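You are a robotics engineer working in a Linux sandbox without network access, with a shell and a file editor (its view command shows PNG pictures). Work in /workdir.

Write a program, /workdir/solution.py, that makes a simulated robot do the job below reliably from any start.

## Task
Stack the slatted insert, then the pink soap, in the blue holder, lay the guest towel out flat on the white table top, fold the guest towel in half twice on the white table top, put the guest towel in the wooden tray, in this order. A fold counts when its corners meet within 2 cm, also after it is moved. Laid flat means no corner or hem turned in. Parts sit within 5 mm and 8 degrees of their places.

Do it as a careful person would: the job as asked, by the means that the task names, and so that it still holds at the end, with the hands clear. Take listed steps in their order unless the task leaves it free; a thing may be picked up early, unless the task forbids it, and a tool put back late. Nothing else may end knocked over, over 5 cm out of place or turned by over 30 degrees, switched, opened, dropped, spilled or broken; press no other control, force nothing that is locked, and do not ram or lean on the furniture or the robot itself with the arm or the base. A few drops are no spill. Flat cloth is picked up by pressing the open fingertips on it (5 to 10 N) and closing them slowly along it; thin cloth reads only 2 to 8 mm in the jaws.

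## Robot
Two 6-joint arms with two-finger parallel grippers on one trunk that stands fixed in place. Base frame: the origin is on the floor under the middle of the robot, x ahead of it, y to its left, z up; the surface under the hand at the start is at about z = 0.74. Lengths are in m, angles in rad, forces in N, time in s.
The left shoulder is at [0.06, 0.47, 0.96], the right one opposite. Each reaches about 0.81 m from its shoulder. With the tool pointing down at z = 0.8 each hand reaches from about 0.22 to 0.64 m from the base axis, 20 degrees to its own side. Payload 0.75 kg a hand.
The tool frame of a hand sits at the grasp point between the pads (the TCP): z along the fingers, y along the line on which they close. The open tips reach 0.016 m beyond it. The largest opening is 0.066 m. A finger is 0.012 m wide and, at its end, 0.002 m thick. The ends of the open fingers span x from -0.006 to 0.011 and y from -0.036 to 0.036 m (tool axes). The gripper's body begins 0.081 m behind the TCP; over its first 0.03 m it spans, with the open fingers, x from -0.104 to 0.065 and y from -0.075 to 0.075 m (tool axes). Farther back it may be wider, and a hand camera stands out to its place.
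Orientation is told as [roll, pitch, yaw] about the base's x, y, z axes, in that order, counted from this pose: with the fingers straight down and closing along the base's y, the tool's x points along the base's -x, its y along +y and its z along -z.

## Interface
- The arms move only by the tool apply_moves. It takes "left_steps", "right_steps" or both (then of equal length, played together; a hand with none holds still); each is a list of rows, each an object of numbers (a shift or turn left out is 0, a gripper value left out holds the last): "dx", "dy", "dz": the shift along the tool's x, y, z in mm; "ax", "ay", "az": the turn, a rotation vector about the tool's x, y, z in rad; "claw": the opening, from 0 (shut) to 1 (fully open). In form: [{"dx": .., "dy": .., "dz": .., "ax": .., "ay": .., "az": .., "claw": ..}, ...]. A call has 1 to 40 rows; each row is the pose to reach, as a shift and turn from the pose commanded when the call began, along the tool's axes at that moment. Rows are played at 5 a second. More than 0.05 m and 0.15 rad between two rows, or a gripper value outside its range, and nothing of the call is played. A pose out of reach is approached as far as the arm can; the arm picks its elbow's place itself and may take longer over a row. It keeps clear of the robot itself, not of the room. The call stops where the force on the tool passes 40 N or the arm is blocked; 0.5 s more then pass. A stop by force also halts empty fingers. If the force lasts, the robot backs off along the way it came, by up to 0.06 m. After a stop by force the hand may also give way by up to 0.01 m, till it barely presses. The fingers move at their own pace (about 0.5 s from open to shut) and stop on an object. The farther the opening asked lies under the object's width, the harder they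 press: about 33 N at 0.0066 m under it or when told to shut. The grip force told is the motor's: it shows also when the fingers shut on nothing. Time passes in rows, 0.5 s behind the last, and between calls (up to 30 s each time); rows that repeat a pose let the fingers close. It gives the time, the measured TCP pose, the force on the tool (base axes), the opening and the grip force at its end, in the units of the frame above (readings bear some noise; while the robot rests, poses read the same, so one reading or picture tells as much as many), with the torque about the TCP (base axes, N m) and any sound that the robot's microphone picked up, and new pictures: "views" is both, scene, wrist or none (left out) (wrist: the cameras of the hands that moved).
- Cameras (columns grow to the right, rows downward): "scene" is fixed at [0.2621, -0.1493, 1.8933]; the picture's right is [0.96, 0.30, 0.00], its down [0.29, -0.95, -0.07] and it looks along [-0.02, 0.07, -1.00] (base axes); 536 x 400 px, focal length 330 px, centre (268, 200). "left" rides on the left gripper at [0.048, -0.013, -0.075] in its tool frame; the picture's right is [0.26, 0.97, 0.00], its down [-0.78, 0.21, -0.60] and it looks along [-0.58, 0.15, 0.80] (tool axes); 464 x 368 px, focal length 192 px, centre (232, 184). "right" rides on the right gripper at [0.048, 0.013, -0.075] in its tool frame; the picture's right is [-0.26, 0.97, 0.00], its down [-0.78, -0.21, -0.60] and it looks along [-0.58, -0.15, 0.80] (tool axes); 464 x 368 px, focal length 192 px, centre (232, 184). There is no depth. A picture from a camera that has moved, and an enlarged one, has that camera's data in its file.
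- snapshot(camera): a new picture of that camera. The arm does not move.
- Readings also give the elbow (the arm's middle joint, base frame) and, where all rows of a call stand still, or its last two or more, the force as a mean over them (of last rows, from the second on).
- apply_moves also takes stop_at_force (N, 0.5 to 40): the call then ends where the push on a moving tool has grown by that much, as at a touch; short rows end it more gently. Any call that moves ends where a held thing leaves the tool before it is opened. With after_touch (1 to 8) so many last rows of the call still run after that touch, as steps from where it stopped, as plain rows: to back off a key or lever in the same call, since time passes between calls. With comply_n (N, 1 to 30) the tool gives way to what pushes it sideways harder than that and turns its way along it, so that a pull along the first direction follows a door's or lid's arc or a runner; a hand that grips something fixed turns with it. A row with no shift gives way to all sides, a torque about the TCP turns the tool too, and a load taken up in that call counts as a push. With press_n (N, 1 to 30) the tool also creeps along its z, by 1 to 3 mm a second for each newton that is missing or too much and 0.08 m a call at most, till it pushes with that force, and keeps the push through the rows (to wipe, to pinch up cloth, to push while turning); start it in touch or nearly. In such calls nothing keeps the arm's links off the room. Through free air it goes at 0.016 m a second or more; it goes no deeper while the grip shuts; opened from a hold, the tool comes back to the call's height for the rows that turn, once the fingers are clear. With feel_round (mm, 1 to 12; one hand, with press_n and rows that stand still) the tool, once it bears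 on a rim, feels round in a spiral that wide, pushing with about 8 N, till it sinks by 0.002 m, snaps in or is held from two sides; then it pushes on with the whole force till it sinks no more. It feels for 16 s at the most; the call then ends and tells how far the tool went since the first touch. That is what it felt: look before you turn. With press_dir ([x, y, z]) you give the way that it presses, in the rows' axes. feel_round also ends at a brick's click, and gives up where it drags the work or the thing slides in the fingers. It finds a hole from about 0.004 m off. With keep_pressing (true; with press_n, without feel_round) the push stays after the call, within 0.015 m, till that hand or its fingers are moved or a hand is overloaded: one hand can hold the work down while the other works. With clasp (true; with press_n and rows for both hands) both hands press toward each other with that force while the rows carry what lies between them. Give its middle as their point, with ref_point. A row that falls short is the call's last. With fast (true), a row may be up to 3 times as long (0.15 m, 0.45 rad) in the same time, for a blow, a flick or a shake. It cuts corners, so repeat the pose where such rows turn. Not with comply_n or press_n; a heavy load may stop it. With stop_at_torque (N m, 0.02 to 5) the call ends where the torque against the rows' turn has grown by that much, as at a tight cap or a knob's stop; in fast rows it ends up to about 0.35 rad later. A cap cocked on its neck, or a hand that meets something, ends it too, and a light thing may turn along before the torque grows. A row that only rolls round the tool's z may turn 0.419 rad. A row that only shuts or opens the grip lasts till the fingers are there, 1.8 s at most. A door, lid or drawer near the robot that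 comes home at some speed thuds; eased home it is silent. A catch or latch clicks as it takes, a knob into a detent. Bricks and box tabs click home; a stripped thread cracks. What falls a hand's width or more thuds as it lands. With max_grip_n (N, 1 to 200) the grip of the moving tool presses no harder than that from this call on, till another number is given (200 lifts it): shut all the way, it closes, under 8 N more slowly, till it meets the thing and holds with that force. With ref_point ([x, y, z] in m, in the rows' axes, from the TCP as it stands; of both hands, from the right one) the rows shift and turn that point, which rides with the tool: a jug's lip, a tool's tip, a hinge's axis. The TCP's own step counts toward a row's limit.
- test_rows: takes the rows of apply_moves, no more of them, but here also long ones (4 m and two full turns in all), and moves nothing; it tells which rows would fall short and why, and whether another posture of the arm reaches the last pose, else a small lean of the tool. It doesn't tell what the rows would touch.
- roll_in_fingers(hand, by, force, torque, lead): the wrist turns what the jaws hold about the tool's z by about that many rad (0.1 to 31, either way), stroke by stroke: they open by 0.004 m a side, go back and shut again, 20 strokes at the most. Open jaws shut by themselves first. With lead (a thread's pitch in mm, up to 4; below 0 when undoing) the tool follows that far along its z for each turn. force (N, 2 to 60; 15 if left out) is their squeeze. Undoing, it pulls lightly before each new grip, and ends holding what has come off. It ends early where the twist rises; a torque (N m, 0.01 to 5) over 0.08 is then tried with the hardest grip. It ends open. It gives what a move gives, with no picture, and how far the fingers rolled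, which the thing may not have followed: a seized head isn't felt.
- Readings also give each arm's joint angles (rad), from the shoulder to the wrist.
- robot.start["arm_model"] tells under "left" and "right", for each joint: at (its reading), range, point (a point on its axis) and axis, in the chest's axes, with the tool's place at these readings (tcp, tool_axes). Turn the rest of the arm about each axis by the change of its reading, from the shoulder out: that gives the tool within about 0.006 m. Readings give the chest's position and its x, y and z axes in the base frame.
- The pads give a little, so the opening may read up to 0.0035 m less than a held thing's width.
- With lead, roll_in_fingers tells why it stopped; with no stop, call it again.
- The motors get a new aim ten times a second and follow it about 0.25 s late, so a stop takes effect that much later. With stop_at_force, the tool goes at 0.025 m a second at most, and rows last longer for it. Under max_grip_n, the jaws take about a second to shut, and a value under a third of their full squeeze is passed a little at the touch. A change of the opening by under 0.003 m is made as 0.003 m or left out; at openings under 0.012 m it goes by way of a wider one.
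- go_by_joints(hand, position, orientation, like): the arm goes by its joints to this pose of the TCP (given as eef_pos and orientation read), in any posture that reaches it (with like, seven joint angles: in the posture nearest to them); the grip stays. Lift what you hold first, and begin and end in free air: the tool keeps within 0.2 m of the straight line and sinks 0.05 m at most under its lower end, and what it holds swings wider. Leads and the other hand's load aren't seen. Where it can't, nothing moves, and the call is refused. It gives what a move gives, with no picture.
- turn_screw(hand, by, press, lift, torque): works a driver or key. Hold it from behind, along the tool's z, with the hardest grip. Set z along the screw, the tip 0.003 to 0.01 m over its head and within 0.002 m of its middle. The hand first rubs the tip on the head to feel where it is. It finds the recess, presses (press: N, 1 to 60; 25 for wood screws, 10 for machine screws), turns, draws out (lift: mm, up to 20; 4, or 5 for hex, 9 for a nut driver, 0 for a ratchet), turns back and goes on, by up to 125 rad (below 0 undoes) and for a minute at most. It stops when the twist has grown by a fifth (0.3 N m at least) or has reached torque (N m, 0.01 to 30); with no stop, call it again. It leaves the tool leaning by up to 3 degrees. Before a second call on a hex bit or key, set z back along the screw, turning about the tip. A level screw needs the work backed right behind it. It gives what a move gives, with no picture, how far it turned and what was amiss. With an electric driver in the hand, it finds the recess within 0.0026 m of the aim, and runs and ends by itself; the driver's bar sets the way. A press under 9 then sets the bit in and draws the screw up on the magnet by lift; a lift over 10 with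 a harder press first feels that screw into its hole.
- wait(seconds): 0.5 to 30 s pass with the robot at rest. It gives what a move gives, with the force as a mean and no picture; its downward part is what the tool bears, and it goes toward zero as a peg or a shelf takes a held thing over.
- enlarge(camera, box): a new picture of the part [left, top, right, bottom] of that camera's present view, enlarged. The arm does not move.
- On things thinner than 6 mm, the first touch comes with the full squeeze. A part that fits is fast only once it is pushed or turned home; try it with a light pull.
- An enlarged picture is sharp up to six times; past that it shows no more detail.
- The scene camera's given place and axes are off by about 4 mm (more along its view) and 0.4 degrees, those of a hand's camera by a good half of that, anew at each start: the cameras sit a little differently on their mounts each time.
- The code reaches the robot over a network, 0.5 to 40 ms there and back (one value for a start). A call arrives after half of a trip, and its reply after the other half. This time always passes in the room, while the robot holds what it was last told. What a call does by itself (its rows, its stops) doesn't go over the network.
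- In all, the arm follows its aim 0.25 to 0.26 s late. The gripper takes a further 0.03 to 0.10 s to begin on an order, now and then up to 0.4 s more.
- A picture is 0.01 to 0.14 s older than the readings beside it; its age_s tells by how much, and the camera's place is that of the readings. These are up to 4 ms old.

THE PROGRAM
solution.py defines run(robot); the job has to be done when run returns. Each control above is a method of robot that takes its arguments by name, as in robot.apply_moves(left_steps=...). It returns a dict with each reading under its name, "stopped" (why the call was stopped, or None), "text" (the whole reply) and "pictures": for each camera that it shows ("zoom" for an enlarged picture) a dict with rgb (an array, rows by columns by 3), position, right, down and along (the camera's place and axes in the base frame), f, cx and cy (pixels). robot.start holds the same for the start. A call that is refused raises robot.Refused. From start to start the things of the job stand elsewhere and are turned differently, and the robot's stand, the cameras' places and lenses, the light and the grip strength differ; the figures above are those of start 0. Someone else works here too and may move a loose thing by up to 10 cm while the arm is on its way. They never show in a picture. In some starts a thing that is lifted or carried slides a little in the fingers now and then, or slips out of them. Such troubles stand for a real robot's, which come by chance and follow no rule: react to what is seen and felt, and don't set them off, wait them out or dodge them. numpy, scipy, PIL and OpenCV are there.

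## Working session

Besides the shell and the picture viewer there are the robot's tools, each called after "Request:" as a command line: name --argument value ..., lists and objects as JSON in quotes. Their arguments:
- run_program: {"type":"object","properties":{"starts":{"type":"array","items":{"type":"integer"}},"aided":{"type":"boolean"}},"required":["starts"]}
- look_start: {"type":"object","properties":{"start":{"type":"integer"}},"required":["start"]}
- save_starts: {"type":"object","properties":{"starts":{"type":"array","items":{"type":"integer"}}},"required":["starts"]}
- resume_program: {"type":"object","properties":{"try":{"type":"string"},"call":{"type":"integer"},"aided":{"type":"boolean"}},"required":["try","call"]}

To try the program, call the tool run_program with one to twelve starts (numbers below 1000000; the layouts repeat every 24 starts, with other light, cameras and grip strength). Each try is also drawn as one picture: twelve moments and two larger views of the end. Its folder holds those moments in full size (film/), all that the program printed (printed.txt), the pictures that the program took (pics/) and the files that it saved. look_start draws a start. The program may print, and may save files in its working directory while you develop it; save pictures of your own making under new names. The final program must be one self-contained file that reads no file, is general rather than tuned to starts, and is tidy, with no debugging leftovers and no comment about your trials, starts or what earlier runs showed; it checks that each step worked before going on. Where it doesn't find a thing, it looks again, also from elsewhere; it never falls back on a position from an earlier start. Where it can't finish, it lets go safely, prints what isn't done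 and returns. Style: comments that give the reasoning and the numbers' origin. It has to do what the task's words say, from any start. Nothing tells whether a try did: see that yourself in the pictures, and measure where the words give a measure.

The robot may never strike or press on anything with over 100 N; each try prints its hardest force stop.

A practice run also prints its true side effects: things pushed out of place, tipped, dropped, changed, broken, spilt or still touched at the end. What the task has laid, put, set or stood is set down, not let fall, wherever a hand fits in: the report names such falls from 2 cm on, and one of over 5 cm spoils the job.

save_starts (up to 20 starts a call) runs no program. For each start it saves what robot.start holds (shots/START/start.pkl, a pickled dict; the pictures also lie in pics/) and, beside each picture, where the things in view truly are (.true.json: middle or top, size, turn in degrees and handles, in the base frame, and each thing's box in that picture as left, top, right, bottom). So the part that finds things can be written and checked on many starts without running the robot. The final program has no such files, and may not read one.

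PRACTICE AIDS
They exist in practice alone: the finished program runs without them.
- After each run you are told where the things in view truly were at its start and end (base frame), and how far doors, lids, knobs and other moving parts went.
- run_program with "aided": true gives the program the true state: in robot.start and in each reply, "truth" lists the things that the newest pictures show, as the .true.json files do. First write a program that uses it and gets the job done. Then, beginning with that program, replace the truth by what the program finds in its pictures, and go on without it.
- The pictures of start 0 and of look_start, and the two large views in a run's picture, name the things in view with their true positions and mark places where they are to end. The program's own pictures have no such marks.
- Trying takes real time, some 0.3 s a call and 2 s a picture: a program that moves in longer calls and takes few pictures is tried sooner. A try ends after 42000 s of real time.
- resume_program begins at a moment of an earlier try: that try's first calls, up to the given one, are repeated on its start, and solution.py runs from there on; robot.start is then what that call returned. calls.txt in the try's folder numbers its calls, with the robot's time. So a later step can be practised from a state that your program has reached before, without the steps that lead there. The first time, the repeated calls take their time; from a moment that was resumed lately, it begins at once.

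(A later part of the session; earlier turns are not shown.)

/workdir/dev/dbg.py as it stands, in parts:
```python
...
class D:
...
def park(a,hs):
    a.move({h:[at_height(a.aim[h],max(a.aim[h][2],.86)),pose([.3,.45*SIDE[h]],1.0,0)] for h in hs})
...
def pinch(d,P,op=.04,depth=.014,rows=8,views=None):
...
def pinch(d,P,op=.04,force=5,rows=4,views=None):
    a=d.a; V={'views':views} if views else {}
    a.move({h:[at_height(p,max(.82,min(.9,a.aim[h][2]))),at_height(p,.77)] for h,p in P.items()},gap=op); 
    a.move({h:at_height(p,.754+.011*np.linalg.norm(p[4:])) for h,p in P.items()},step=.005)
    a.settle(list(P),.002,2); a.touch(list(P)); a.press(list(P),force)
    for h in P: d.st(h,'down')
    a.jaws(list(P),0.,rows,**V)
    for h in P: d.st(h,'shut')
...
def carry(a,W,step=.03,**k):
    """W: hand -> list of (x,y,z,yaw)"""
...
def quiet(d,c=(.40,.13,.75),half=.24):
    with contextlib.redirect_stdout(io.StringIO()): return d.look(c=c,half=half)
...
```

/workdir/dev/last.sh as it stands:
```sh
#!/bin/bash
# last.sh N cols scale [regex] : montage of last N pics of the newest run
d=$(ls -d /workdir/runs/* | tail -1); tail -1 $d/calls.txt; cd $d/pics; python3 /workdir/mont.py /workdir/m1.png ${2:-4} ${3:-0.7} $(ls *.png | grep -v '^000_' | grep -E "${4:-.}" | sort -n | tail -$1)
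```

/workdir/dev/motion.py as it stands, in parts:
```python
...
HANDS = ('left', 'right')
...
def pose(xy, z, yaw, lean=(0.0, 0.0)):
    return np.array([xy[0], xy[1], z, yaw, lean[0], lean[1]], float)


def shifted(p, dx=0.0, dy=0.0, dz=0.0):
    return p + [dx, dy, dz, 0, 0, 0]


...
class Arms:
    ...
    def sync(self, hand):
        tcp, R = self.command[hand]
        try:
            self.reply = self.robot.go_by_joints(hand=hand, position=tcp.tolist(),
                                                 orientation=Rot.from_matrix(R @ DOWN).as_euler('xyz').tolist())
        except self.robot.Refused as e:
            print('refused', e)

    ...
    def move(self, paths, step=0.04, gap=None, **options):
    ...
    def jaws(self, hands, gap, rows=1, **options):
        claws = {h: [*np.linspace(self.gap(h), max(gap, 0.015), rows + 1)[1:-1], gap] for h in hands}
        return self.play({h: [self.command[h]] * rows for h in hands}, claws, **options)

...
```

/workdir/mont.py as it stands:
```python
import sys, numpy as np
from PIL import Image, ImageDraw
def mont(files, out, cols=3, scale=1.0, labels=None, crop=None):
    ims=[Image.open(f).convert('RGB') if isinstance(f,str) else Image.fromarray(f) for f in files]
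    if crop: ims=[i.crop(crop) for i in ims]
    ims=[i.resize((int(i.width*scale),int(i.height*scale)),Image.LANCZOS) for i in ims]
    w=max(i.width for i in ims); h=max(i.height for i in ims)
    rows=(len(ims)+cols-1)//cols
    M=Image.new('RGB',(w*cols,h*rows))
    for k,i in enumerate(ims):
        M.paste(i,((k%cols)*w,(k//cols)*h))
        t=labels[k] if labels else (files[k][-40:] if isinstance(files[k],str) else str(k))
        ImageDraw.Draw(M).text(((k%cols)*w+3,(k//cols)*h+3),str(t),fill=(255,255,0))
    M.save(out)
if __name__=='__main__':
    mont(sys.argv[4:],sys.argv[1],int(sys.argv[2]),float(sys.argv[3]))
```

View /workdir/m1.png

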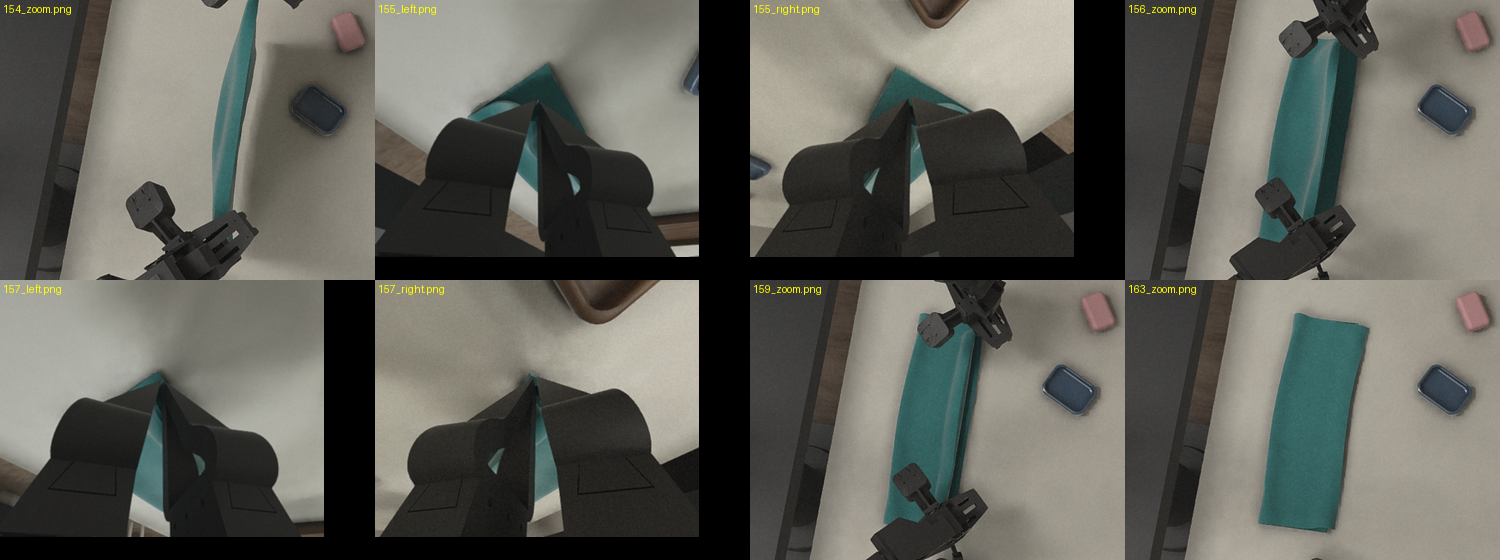

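```bash
cd /workdir
sed -n 124,128p runs/029*/calls.txt | tr '\n' ';'
cat > solution.py <<'E'
import sys; sys.path.insert(0,'/workdir/dev')
from dbg import *
def run(robot):
    a=Arms(robot); d=D(a); L,R='left','right'
    for h in HANDS: a.sync(h)
    look=lambda t='':d.look(c=(.40,.13,.75),half=.24,tag=t)
    C=quiet(d)
    T={L:C[0,:2]+[-.026,-.006],R:C[1,:2]+[-.022,.005]}
    carry(a,{h:[(*T[h],.77,a.aim[h][3]),(*T[h],.754,a.aim[h][3])] for h in HANDS},step=.01)
    look('held')
    a.jaws(HANDS,.03,1); a.move({h:shifted(a.aim[h],dz=.03) for h in HANDS},step=.01); park(a,HANDS); C=look('fold1')
    m=C[:,:2].mean(0)+[-.068,0]
    pinch(d,{L:pose(m,.746,0)},op=.066,f=8,grip=20,views='wrist')
    carry(a,{L:[(*m,.98,0)]},step=.02,views='wrist'); look('hang')
    carry(a,{L:[(m[0],-.04,.98,0)]}); robot.wait(seconds=1)
    carry(a,{L:[(m[0],-.04,.94,0),(m[0],.06,.89,0),(m[0],.19,.77,0),(m[0],.195,.76,0)]},step=.02,views='wrist'); look('laid')
    a.jaws([L],.05,1); a.move({L:shifted(a.aim[L],dz=.04)},step=.01); park(a,[L]); look('end')
E
```

```text
124 204.0 s wait;125 204.0 s enlarge;126 207.1 s apply_moves;127 207.1 s enlarge;128 209.1 s apply_moves;
```

Request:
resume_program --try "029_start3" --call 126 --aided true

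```text
start 3: the program ran to its end; ended at 245 s after 27 calls; force stops 0; side effects: none; picture: runs/030_start3/film.png
truly, at the start (base frame, m): soap holder middle [0.629, 0.221, 0.748], turned -28.0 degrees; slatted insert middle [0.513, 0.506, 0.748], turned 166.0 degrees; guest soap middle [0.664, 0.379, 0.753], turned 119.0 degrees; guest towel middle [0.306, 0.349, 0.761], its own corners [[0.305, 0.44, 0.743], [0.262, 0.318, 0.743], [0.317, 0.212, 0.743], [0.381, 0.451, 0.743]], 28% lying open; white table top top [0.57, 0.03, 0.74], turned -90.0 degrees; towel tray top [0.564, -0.248, 0.746], turned -107.0 degrees; wooden tray middle [0.564, -0.248, 0.751], turned -107.0 degrees
truly, at the end (base frame, m): soap holder middle [0.629, 0.221, 0.748], turned -28.0 degrees; slatted insert middle [0.513, 0.506, 0.748], turned 166.0 degrees; guest soap middle [0.664, 0.379, 0.753], turned 119.0 degrees; guest towel middle [0.39, 0.115, 0.754], its own corners [[0.425, 0.005, 0.743], [0.442, 0.0, 0.752], [0.401, 0.008, 0.76], [0.461, 0.053, 0.743]], 26% lying open; white table top top [0.57, 0.03, 0.74], turned -90.0 degrees; towel tray top [0.564, -0.248, 0.746], turned -107.0 degrees; wooden tray middle [0.564, -0.248, 0.751], turned -107.0 degrees
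held towel {'top_z': 0.775, 'own_corners': [[0.456, 0.326, 0.743], [0.452, -0.07, 0.75], [0.428, -0.069, 0.754], [0.435, 0.324, 0.755]], 'lies_open': 0.46} [0.396, 0.024, 0.393, 0.024, 0.396, 0.394]
fold1 towel {'top_z': 0.775, 'own_corners': [[0.456, 0.326, 0.743], [0.453, -0.069, 0.747], [0.469, -0.056, 0.743], [0.443, 0.326, 0.749]], 'lies_open': 0.47} [0.395, 0.021, 0.383, 0.014, 0.382, 0.395]
pinch left e[-5 -2] z8.2 F8 gap10.4 16N
hang towel {'top_z': 1.004, 'own_corners': [[0.434, 0.148, 0.783], [0.45, 0.133, 0.785], [0.459, 0.086, 0.812], [0.453, 0.152, 0.804]], 'lies_open': 0.09} [0.022, 0.055, 0.067, 0.029, 0.073, 0.027]
laid towel {'top_z': 0.786, 'own_corners': [[0.423, 0.012, 0.743], [0.439, 0.007, 0.752], [0.404, 0.015, 0.76], [0.459, 0.059, 0.743]], 'lies_open': 0.24} [0.019, 0.037, 0.072, 0.059, 0.026, 0.056]
end towel {'top_z': 0.783, 'own_corners': [[0.425, 0.005, 0.743], [0.442, 0.0, 0.752], [0.401, 0.008, 0.76], [0.461, 0.053, 0.743]], 'lies_open': 0.26} [0.02, 0.043, 0.077, 0.06, 0.03, 0.057]
```

```bash
cd /workdir && dev/last.sh 8 4 0.7; grep enlarge runs/030*/calls.txt | tail -5 | tr '\n' ';'
```

```text
153 244.9 s enlarge
132 210.5 s enlarge;136 218.5 s enlarge;145 231.8 s enlarge;149 239.5 s enlarge;153 244.9 s enlarge;
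```

View /workdir/m1.png

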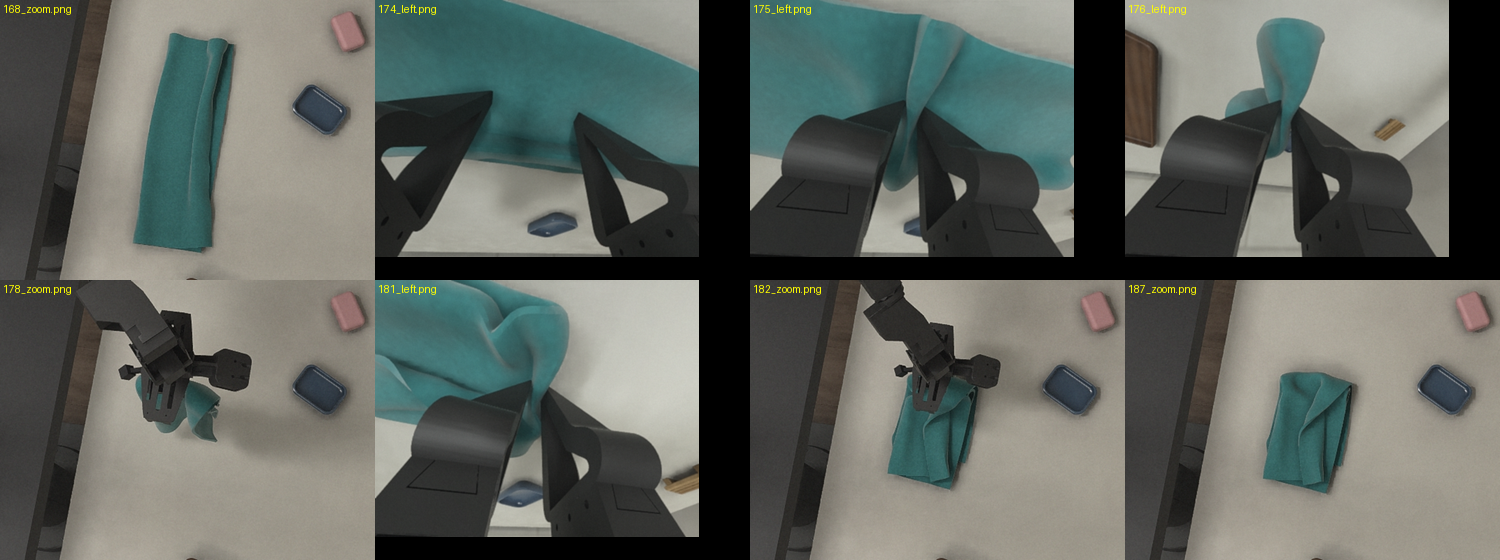

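```bash
cd /workdir && cat dev/motion.py
```

```text
import numpy as np
from scipy.spatial.transform import Rotation as Rot

# ---------------------------------------------------------------- arm geometry
HANDS = ('left', 'right')
SIDE = {'left': 1.0, 'right': -1.0}
SHOULDER = {h: np.array([0.06, 0.47 * SIDE[h], 0.96]) for h in HANDS}
UPPER_ARM, FOREARM, WRIST_TO_TCP = 0.3059, 0.300, 0.1997   # from the arm model's joint points
ELBOW_BEND = 0.1963      # the upper arm's line is offset from its joint's zero by this angle
TIP = 0.016              # the fingertips reach this far beyond the TCP
MAX_GAP = 0.066
DOWN = np.diag([-1.0, 1.0, -1.0])   # tool axes with the fingers down, closing along y
TABLE_Z = 0.74
FRICTION = np.array([5.0, 11.0, 11.0, 2.0, 6.0, 8.0]) * 1e-3
STIFFNESS = np.array([43.0, 265.0, 227.0, 10.4, 37.0, 10.4])


def unit(v):
    v = np.asarray(v, float)
    return v / max(np.linalg.norm(v), 1e-9)


def heading(v):
    return float(np.arctan2(v[1], v[0]))


def along(angle):
    return np.array([np.cos(angle), np.sin(angle)])


def wrap(angle, period=2 * np.pi):
    return (angle + period / 2) % period - period / 2


def dist(a, b):
    return float(np.linalg.norm(np.asarray(a)[:2] - np.asarray(b)[:2]))


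def cross(a, b):
    return a[..., 0] * b[..., 1] - a[..., 1] * b[..., 0]


def pose(xy, z, yaw, lean=(0.0, 0.0)):
    return np.array([xy[0], xy[1], z, yaw, lean[0], lean[1]], float)


def shifted(p, dx=0.0, dy=0.0, dz=0.0):
    return p + [dx, dy, dz, 0, 0, 0]


def at_height(p, z):
    return shifted(p, dz=z - p[2])


def frame(p):
    R = Rot.from_rotvec([p[5], -p[4], 0]).as_matrix() @ Rot.from_euler('z', p[3]).as_matrix() @ DOWN
    return p[:3] - TIP * R[:, 2], R


def midway(a, b):
    return (a[0] + b[0]) / 2, a[1] @ Rot.from_rotvec(Rot.from_matrix(a[1].T @ b[1]).as_rotvec() / 2).as_matrix()


def azimuth(hand, xy):
    return heading(np.asarray(xy)[:2] - SHOULDER[hand][:2])


def pose_of(hand, tcp, R):
    z = R[:, 2]
    lean = unit(z[:2]) * np.arccos(np.clip(-z[2], -1, 1))
    level = Rot.from_rotvec([-lean[1], lean[0], 0]).as_matrix() @ R @ DOWN
    tip = tcp + TIP * z
    az = azimuth(hand, tip)
    return pose(tip, tip[2], az + wrap(heading(level[:, 0]) - az), lean)


def inverse(hand, tcp, R):
    w = tcp - WRIST_TO_TCP * R[:, 2] - SHOULDER[hand]
    r = np.hypot(w[0], w[1])
    c = (w @ w - UPPER_ARM ** 2 - FOREARM ** 2) / (2 * UPPER_ARM * FOREARM)
    elbow = np.arccos(np.clip(c, -1, 1))
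    upper = np.arctan2(r, w[2]) - np.arctan2(FOREARM * np.sin(elbow), UPPER_ARM + FOREARM * np.cos(elbow))
    M = Rot.from_euler('ZY', [heading(w), upper + elbow]).as_matrix().T @ R
    return np.array([heading(w), upper - ELBOW_BEND, elbow + ELBOW_BEND, np.arctan2(M[1, 2], M[0, 2]),
                     np.arccos(np.clip(M[2, 2], -1, 1)), np.arctan2(M[2, 1], -M[2, 0])])


def forward(hand, q):
    upper = Rot.from_euler('ZY', [q[0], q[1] + ELBOW_BEND]).as_matrix()
    fore = Rot.from_euler('ZY', [q[0], q[1] + q[2]]).as_matrix()
    R = fore @ Rot.from_euler('ZYZ', q[3:]).as_matrix()
    return SHOULDER[hand] + UPPER_ARM * upper[:, 2] + FOREARM * fore[:, 2] + WRIST_TO_TCP * R[:, 2], R


def sag(q):
    fore = np.sin(q[1] + q[2])
    return np.array([0, -0.012 * np.sin(q[1] + ELBOW_BEND) - 0.010 * fore, -0.011 * fore, 0, 0, 0])


def stretch(hand, p):
    tcp, R = frame(p)
    return np.linalg.norm(tcp - WRIST_TO_TCP * R[:, 2] - SHOULDER[hand])


def reaching(hand, xy, z, yaw, least=0.0, limit=0.58):
    out = along(azimuth(hand, xy))
    for tilt in np.arange(least, 1.2, 0.02):
        p = pose(xy, z, yaw, out * tilt)
        if stretch(hand, p) <= limit:
            break
    return p


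class Arms:
    def __init__(self, robot):
        self.robot = robot
        self.reply = robot.start if 'left_eef_pos' in robot.start else robot.wait(seconds=0.5)
        self.command, self.aim, self.drag = {}, {}, {}
        self.log = []
        for h in HANDS:
            self.anchor(h)

    def frame(self, hand):
        R = Rot.from_euler('xyz', self.reply[hand + '_orientation']).as_matrix() @ DOWN
        return np.array(self.reply[hand + '_eef_pos'], float), R

    def where(self, hand):
        return pose_of(hand, *self.frame(hand))

    def gap(self, hand):
        return self.reply[hand + '_finger_gap']

    def anchor(self, hand):
        q = inverse(hand, *self.frame(hand))
        self.command[hand] = forward(hand, q + sag(q))
        self.aim[hand] = self.where(hand)
        self.drag[hand] = np.zeros(6)

    def sync(self, hand):
        tcp, R = self.command[hand]
        try:
            self.reply = self.robot.go_by_joints(hand=hand, position=tcp.tolist(),
                                                 orientation=Rot.from_matrix(R @ DOWN).as_euler('xyz').tolist())
        except self.robot.Refused as e:
            print('refused', e)

    def rows(self, hand, frames, claws=None):
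        tcp0, R0 = self.command[hand]
        rows = []
        for k, (tcp, R) in enumerate(frames):
            values = [*(R0.T @ (tcp - tcp0) * 1000), *Rot.from_matrix(R0.T @ R).as_rotvec()]
            row = dict(zip(('dx', 'dy', 'dz', 'ax', 'ay', 'az'), map(float, values)))
            if claws is not None:
                row['claw'] = float(np.clip(claws[k] / MAX_GAP, 0, 1))
            rows.append(row)
        return rows

    def play(self, frames, claws=None, **options):
        if any(np.linalg.norm(f[0][0] - self.command[h][0]) > 0.045 or
               Rot.from_matrix(f[0][1].T @ self.command[h][1]).magnitude() > 0.14 for h, f in frames.items()):
            frames = {h: [midway(self.command[h], f[0])] + f for h, f in frames.items()}
            return self.play(frames, claws and {h: [c[0], *c] for h, c in claws.items()}, **options)
        count = len(next(iter(frames.values())))
        for i in range(0, count, 40):
            steps = {h + '_steps': self.rows(h, f[i:i + 40], claws[h][i:i + 40] if claws and h in claws else None)
                     for h, f in frames.items()}
            self.reply = self.robot.apply_moves(**steps, **(options if i + 40 >= count else {}))
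            for h, f in frames.items():
                self.command[h] = f[i:i + 40][-1]
            self.log.append((dict(self.command), dict(self.aim), {k: v for k, v in self.reply.items() if k != 'pictures'}))
            short = [h for h in frames if any(k.startswith(h + ' hand out of reach') for k in self.reply)]
            if self.reply['stopped'] or short:
                print('   !!', self.reply['stopped'], [v for k, v in self.reply.items() if 'out of reach' in k])
                for h in frames if self.reply['stopped'] else short:
                    self.anchor(h)
                return False
        return True

    def move(self, paths, step=0.04, gap=None, **options):
        paths = {h: [self.aim[h]] + list(np.atleast_2d(p)) for h, p in paths.items()}
        poses = {h: [] for h in paths}
        for k in range(1, len(next(iter(paths.values())))):
            n = 1
            for p in paths.values():
                turn = abs(p[k][3] - p[k - 1][3]) + np.linalg.norm(p[k][4:] - p[k - 1][4:])
                n = max(n, int(np.ceil(np.linalg.norm(p[k][:3] - p[k - 1][:3]) / min(step, 0.03) - 1e-6)), int(np.ceil(turn / 0.11)))
            for h, p in paths.items():
                poses[h] += list(np.linspace(p[k - 1], p[k], n + 1)[1:])
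        frames = {}
        for h, line in poses.items():
            last = inverse(h, *frame(self.aim[h]))
            frames[h] = []
            for p in line:
                q = inverse(h, *frame(p))
                want = np.clip(self.drag[h] + (q - last) * 4, -FRICTION, FRICTION)
                self.drag[h] = want
                frames[h].append(forward(h, q + sag(q) + self.drag[h]))
                last = q
            self.aim[h] = line[-1]
        claws = None if gap is None else {h: [gap] * len(frames[h]) for h in frames}
        return self.play(frames, claws, **options)

    def settle(self, hands, tolerance=0.0015, tries=3):
        for _ in range(tries):
            frames = {}
            for h in hands:
                if np.linalg.norm(self.where(h)[:3] - self.aim[h][:3]) <= tolerance:
                    continue
                want, now = inverse(h, *frame(self.aim[h])), inverse(h, *self.frame(h))
                command, error = inverse(h, *self.command[h]), want - now
                edge = want + sag(want) + np.sign(error) * FRICTION * 0.8
                goal = np.where((edge - command - error) * error > 0, edge, command + error)
                frames[h] = [forward(h, np.where(abs(error) > 0.0015, goal, command))]
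            if not frames or not self.play(frames):
                break

    def jaws(self, hands, gap, rows=1, **options):
        claws = {h: [*np.linspace(self.gap(h), max(gap, 0.015), rows + 1)[1:-1], gap] for h in hands}
        return self.play({h: [self.command[h]] * rows for h in hands}, claws, **options)

    def press(self, hands, force, rows=1):
        frames = {}
        for h in hands:
            q = inverse(h, *frame(self.aim[h]))
            lever = np.array([forward(h, q + d)[0][2] - forward(h, q - d)[0][2] for d in np.eye(6) * 1e-4]) / 2e-4
            frames[h] = [forward(h, q + sag(q) + self.drag[h] - force * lever / STIFFNESS)] * rows
        return self.play(frames)

    def bear(self, hands, force):
        for _ in range(25):
            before = {h: self.where(h)[2] for h in hands}
            for h in hands:
                self.aim[h] = at_height(self.aim[h], before[h] - 0.001)
            self.press(hands, 2.0)
            if all(before[h] - self.where(h)[2] < 0.0005 for h in hands):
                break
        for h in hands:
            self.aim[h], self.drag[h] = at_height(self.aim[h], self.where(h)[2]), np.zeros(6)
        self.press(hands, force)
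```

```bash
cd /workdir && cat dev/dbg.py && cat solution.py && cat dev/last.sh dev/show.sh mont.py && cat dev/layouts.py && ls runs
```

```text
import numpy as np, pickle
from motion import *
np.set_printoptions(precision=3,suppress=True,linewidth=170)
def proj(p, X):
    d=np.array(X)-np.array(p['position'])
    z=d@np.array(p['along'])
    return np.stack([p['cx']+p['f']*(d@np.array(p['right']))/z, p['cy']+p['f']*(d@np.array(p['down']))/z],-1)
class D:
    def __init__(s,a):
        s.a=a; s.r=a.robot; s.scene=s.r.start['pictures'].get('scene') or s.r.snapshot(camera='scene')['pictures']['scene']
    def look(s,c=(.38,.08,.75),half=.3,tag=''):
        u=proj(s.scene,c); w=s.scene['f']*half/1.15
        box=[max(0,u[0]-w),max(0,u[1]-w),min(536,u[0]+w),min(400,u[1]+w)]
        z=s.r.enlarge(camera='scene',box=[int(b) for b in box]); s.truth={t['name']:t for t in z.get('truth',[])}
        t=s.truth.get('guest towel')
        if t:
            C=np.array(t['own_corners'])
            print(tag,'towel',{k:v for k,v in t.items() if k not in('name','corners','centre')},[float(np.linalg.norm(C[i]-C[j]).round(3)) for i,j in [(0,1),(1,2),(2,3),(3,0),(0,2),(1,3)]])
            return C
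    def st(s,h,tag=''):
        a=s.a; r=a.reply
        print(tag,h,'t',r['time_s'],'at',a.where(h),'err',np.round((a.where(h)-a.aim[h])*1000).astype(int),'F',r[h+'_contact_force'],'gap',r[h+'_finger_gap'],r[h+'_gripper_force'])
    def save(s): pickle.dump(s.a.log,open('log.pkl','wb'))
def park(a,hs):
    a.move({h:[at_height(a.aim[h],max(a.aim[h][2],.86)),pose([.3,.45*SIDE[h]],1.0,0)] for h in hs})
def level(h,xy,yaw):
    for dy in sorted(np.arange(-1.5,1.51,.1),key=abs):
        for t in np.arange(0,.76,.02):
            az=azimuth(h,xy); y=az+wrap(yaw+dy-az,np.pi)
            p=pose(xy,TABLE_Z,y,along(y)*t)
            if stretch(h,p)<.588: return p
def pinch(d,P,op=.04,depth=.014,rows=8,views=None):
    a=d.a; V={'views':views} if views else {}
    a.move({h:[at_height(p,.85),at_height(p,.765)] for h,p in P.items()},gap=op); 
    for h in P: d.st(h,'hover')
    a.settle(list(P))
    for h in P: d.st(h,'settled')
    a.move({h:at_height(p,TABLE_Z-depth) for h,p in P.items()},step=.008,**V)
    for h in P: d.st(h,'down')
    a.jaws(list(P),0.,rows); a.jaws(list(P),0.,1,**V)
    for h in P: d.st(h,'shut')
def pinch(d,P,op=.04,force=5,rows=4,views=None):
    a=d.a; V={'views':views} if views else {}
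    a.move({h:[at_height(p,max(.82,min(.9,a.aim[h][2]))),at_height(p,.77)] for h,p in P.items()},gap=op); 
    a.move({h:at_height(p,.754+.011*np.linalg.norm(p[4:])) for h,p in P.items()},step=.005)
    a.settle(list(P),.002,2); a.touch(list(P)); a.press(list(P),force)
    for h in P: d.st(h,'down')
    a.jaws(list(P),0.,rows,**V)
    for h in P: d.st(h,'shut')
def seq(*L): return {h:[l[h] for l in L] for h in L[0]}
def outward(h,xy,yaw):
    az=azimuth(h,xy); yaw=az+np.clip(wrap(yaw-az),-2.8,2.8)
    for dy in np.arange(0,3,.1):
        y=yaw+np.sign(az-yaw)*dy
        for t in np.arange(0,.7,.02):
            p=pose(xy,TABLE_Z,y,along(y)*t)
            if stretch(h,p)<.588: return p

def lofted(h,xy,z,yaw,limit=.58):
    out=along(azimuth(h,xy)); lo,hi=0.,1.5
    if stretch(h,pose(xy,z,yaw))<=limit: return pose(xy,z,yaw)
    for _ in range(14):
        m=(lo+hi)/2
        if stretch(h,pose(xy,z,yaw,out*m))<=limit: hi=m
        else: lo=m
    return pose(xy,z,yaw,out*hi)
def carry(a,W,step=.03,**k):
    """W: hand -> list of (x,y,z,yaw)"""
    W={h:[a.aim[h][:4]]+[np.array(w,float) for w in ws] for h,ws in W.items()}
    P={h:[] for h in W}
    for i in range(1,len(next(iter(W.values())))):
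        n=max(1,*[int(np.ceil(max(np.linalg.norm(w[i][:3]-w[i-1][:3])/step,abs(w[i][3]-w[i-1][3])/.1))) for w in W.values()])
        for h,w in W.items(): P[h]+=[lofted(h,q[:2],q[2],q[3]) for q in np.linspace(w[i-1],w[i],n+1)[1:]]
    for h in P:
        extra=a.aim[h][4:]-lofted(h,a.aim[h][:2],a.aim[h][2],a.aim[h][3])[4:]
        n=min(len(P[h]),8)
        for i in range(n): P[h][i][4:]+=extra*(1-(i+1)/n)
    return a.move(P,step=step,**k)
def both(a,W,half=.185,yc=.135,yaw=.785,**k):
    return carry(a,{h:[(x,yc+half*SIDE[h],z,-yaw*SIDE[h]) for x,z in W] for h in HANDS},**k)
def bear(a,hs,f=4,n=8):
    for _ in range(4):
        z={h:a.where(h)[2] for h in hs}
        a.play({h:[a.command[h]]*n for h in hs},press_n=f); n=3
        if all(z[h]-a.where(h)[2]<.0007 for h in hs): break
    for h in hs:
        tcp,R=a.command[h]; drop=(a.frame(h)[0]-frame(a.aim[h])[0])@R[:,2]
        a.aim[h]=a.aim[h]+np.r_[R[:,2]*drop,0,0,0]; a.command[h]=(tcp+R[:,2]*(drop+.004),R)
def pinch2(d,P,op=.04,f=4,grip=15,views=None):
    a=d.a; V={'views':views} if views else {}
    a.move({h:[at_height(p,max(.82,min(.9,a.aim[h][2]))),at_height(p,.77)] for h,p in P.items()},gap=op); 
    a.move({h:at_height(p,p[2]+.014+.011*np.linalg.norm(p[4:])) for h,p in P.items()},step=.005)
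    a.settle(list(P),.002,2); bear(a,list(P),f)
    for h in P: d.st(h,'down')
    if views:
        for h in P: a.robot.snapshot(camera=h)
    a.jaws(list(P),0.,1,max_grip_n=grip,**V)
    for h in P: d.st(h,'shut')

def pinch(d,P,op=.04,f=7,grip=15,rows=1,views=None,quiet=False,high=.82):
    a=d.a; V={'views':views} if views else {}
    a.move({h:[at_height(p,max(high,min(.9,a.aim[h][2]))),shifted(p,dz=.03)] for h,p in P.items()},gap=op); 
    a.move({h:shifted(p,dz=.006+.011*np.linalg.norm(p[4:])) for h,p in P.items()},step=.005)
    a.bear(list(P),f)
    o={h:'e%s z%.1f F%.0f'%(np.round((a.where(h)-a.aim[h])[:2]*1000).astype(int),(a.where(h)[2]-.74)*1000,a.reply[h+'_contact_force'][2]) for h in P}
    if views:
        for h in P: a.robot.snapshot(camera=h)
    a.jaws(list(P),0.,rows,max_grip_n=grip,**V)
    for h in P:
        o[h]+=' gap%.1f %.0fN'%(a.gap(h)*1000,a.reply[h+'_gripper_force'])
        if not quiet: print('pinch',h,o[h])
    return o
import io,contextlib
def quiet(d,c=(.40,.13,.75),half=.24):
    with contextlib.redirect_stdout(io.StringIO()): return d.look(c=c,half=half)
def take(d,K,B,dep=.017):
    a=d.a; todo=list(K)
    for _ in range(3):
        C=quiet(d)
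        pinch(d,{h:outward(h,C[K[h],:2]+along(B[h])*dep,B[h]) for h in todo},op=.06,f=6,high=.78)
        a.move({h:shifted(a.aim[h],dz=.02) for h in todo},step=.01)
        todo=[h for h in K if a.gap(h)<.0015]
        if not todo: return
    raise SystemExit
import sys; sys.path.insert(0,'/workdir/dev')
from dbg import *
def run(robot):
    a=Arms(robot); d=D(a); L,R='left','right'
    for h in HANDS: a.sync(h)
    look=lambda t='':d.look(c=(.40,.13,.75),half=.24,tag=t)
    C=quiet(d)
    T={L:C[0,:2]+[-.026,-.006],R:C[1,:2]+[-.022,.005]}
    carry(a,{h:[(*T[h],.77,a.aim[h][3]),(*T[h],.754,a.aim[h][3])] for h in HANDS},step=.01)
    look('held')
    a.jaws(HANDS,.03,1); a.move({h:shifted(a.aim[h],dz=.03) for h in HANDS},step=.01); park(a,HANDS); C=look('fold1')
    m=C[:,:2].mean(0)+[-.068,0]
    pinch(d,{L:pose(m,.746,0)},op=.066,f=8,grip=20,views='wrist')
    carry(a,{L:[(*m,.98,0)]},step=.02,views='wrist'); look('hang')
    carry(a,{L:[(m[0],-.04,.98,0)]}); robot.wait(seconds=1)
    carry(a,{L:[(m[0],-.04,.94,0),(m[0],.06,.89,0),(m[0],.19,.77,0),(m[0],.195,.76,0)]},step=.02,views='wrist'); look('laid')
    a.jaws([L],.05,1); a.move({L:shifted(a.aim[L],dz=.04)},step=.01); park(a,[L]); look('end')
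#!/bin/bash
# last.sh N cols scale [regex] : montage of last N pics of the newest run
d=$(ls -d /workdir/runs/* | tail -1); tail -1 $d/calls.txt; cd $d/pics; python3 /workdir/mont.py /workdir/m1.png ${2:-4} ${3:-0.7} $(ls *.png | grep -v '^000_' | grep -E "${4:-.}" | sort -n | tail -$1)
#!/bin/bash
# show.sh run pattern cols scale
d=$(ls -d /workdir/runs/$1* | head -1); cd $d/pics; python3 /workdir/mont.py /workdir/m1.png ${3:-4} ${4:-0.8} $(ls *.png | grep -v '^000_' | grep -E "$2")
import sys, numpy as np
from PIL import Image, ImageDraw
def mont(files, out, cols=3, scale=1.0, labels=None, crop=None):
    ims=[Image.open(f).convert('RGB') if isinstance(f,str) else Image.fromarray(f) for f in files]
    if crop: ims=[i.crop(crop) for i in ims]
    ims=[i.resize((int(i.width*scale),int(i.height*scale)),Image.LANCZOS) for i in ims]
    w=max(i.width for i in ims); h=max(i.height for i in ims)
    rows=(len(ims)+cols-1)//cols
    M=Image.new('RGB',(w*cols,h*rows))
    for k,i in enumerate(ims):
        M.paste(i,((k%cols)*w,(k//cols)*h))
        t=labels[k] if labels else (files[k][-40:] if isinstance(files[k],str) else str(k))
        ImageDraw.Draw(M).text(((k%cols)*w+3,(k//cols)*h+3),str(t),fill=(255,255,0))
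    M.save(out)
if __name__=='__main__':
    mont(sys.argv[4:],sys.argv[1],int(sys.argv[2]),float(sys.argv[3]))
import json,numpy as np
def layout(i):
    T={}
    for j in (i%24,i%24+24):
        for c in ('scene','left','right'):
            try:
                for t in json.load(open(f'/workdir/shots/{j}/pics/000_{c}.true.json'))['things']: T.setdefault(t['name'],t)
            except FileNotFoundError: pass
    return T
def rect(c,size,yaw):
    u=np.array([np.cos(yaw),np.sin(yaw)]); v=np.array([-u[1],u[0]])
    return np.array([np.array(c[:2])+a*size[0]/2*u+b*size[1]/2*v for a,b in((1,1),(-1,1),(-1,-1),(1,-1))])
def sep(A,B):
    best=-9
    for P in (A,B):
        for k in range(2):
            e=P[k+1]-P[k]; n=np.array([-e[1],e[0]])/np.linalg.norm(e); a=A@n; b=B@n
            best=max(best,a.min()-b.max(),b.min()-a.max())
    return best
003_start0
004_start0
005_start1
006_start0
007_start3
008_start19
009_start18
010_start3
011_start3
012_start3
013_start3
014_start3
015_start3
016_start3
017_start3
018_start3
019_start3
020_start3
021_start3
022_start3
023_start3
024_start3
025_start3
026_start3
027_start3
028_start3
029_start3
030_start3
```

```bash
cd /workdir && cat runs/029_start3/calls.txt | tail -30 | cut -c1-200; cat runs/029_start3/printed.txt | tail -20 | cut -c1-400; dev/show.sh 029 zoom 4 0.7; cat shots/3/pics/000_scene.true.json
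```

```text
104 176.0 s apply_moves
105 180.2 s apply_moves
106 180.2 s enlarge
107 180.2 s snapshot
108 180.9 s go_by_joints
109 181.7 s go_by_joints
110 181.7 s enlarge
111 187.7 s apply_moves
112 189.2 s apply_moves
113 189.9 s apply_moves
114 190.6 s apply_moves
115 191.4 s apply_moves
116 192.1 s apply_moves
117 196.3 s apply_moves
118 197.2 s apply_moves
119 197.2 s enlarge
120 197.2 s snapshot
121 198.0 s go_by_joints
122 198.7 s go_by_joints
123 202.5 s apply_moves
124 204.0 s wait
125 204.0 s enlarge
126 207.1 s apply_moves
127 207.1 s enlarge
128 209.1 s apply_moves
129 209.1 s enlarge
130 210.4 s apply_moves
131 211.5 s apply_moves
132 217.0 s apply_moves
133 217.0 s enlarge
hang towel {'top_z': 1.041, 'own_corners': [[0.484, 0.33, 0.784], [0.509, -0.064, 0.777], [0.5, -0.069, 1.026], [0.508, 0.32, 1.033]], 'lies_open': 0.13} [0.395, 0.249, 0.389, 0.25, 0.467, 0.462]
half towel {'top_z': 0.824, 'own_corners': [[0.456, 0.326, 0.743], [0.452, -0.07, 0.75], [0.434, -0.068, 0.814], [0.441, 0.319, 0.812]], 'lies_open': 0.47} [0.396, 0.067, 0.387, 0.071, 0.401, 0.394]
held towel {'top_z': 0.771, 'own_corners': [[0.454, 0.327, 0.743], [0.453, -0.07, 0.748], [0.445, -0.067, 0.754], [0.458, 0.323, 0.757]], 'lies_open': 0.46} [0.397, 0.01, 0.39, 0.015, 0.394, 0.393]
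end towel {'top_z': 0.76, 'own_corners': [[0.454, 0.328, 0.743], [0.453, -0.069, 0.748], [0.465, -0.061, 0.743], [0.474, 0.322, 0.743]], 'lies_open': 0.49} [0.397, 0.015, 0.383, 0.021, 0.389, 0.392]
{"time_s": 0.0, "things": [{"name": "soap holder", "centre": [0.629, 0.221, 0.748], "size": [0.092, 0.066, 0.016], "yaw": -28.0, "tilt": 0, "foot_top_z": [0.74, 0.756], "box": [302, 158, 330, 184]}, {"name": "slatted insert", "centre": [0.513, 0.506, 0.748], "size": [0.074, 0.05, 0.017], "yaw": 166.0, "tilt": 0, "foot_top_z": [0.74, 0.757], "box": [283, 85, 306, 104]}, {"name": "guest soap", "centre": [0.664, 0.379, 0.753], "size": [0.07, 0.045, 0.026], "yaw": 119.0, "tilt": 0, "foot_top_z": [0.74, 0.766], "box": [322, 121, 339, 141]}, {"name": "guest towel", "centre": [0.306, 0.349, 0.761], "corners": [[0.4, 0.425, 0.743], [0.284, 0.479, 0.756], [0.273, 0.231, 0.744], [0.317, 0.212, 0.743]], "top_z": 0.813, "own_corners": [[0.305, 0.44, 0.743], [0.262, 0.318, 0.743], [0.317, 0.212, 0.743], [0.381, 0.451, 0.743]], "lies_open": 0.28, "box": [216, 92, 263, 162]}, {"name": "white table top", "top": [0.57, 0.03, 0.74], "size": [1.28, 0.7], "yaw": -90.0}, {"name": "towel tray", "top": [0.564, -0.248, 0.746], "size": [0.178, 0.313], "yaw": -107.0}, {"name": "wooden tray", "centre": [0.564, -0.248, 0.751], "size": [0.19, 0.325, 0.022], "yaw": -107.0, "tilt": 0, "foot_top_z": [0.74, 0.762], "box": [227, 256, 335, 348]}]}
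```

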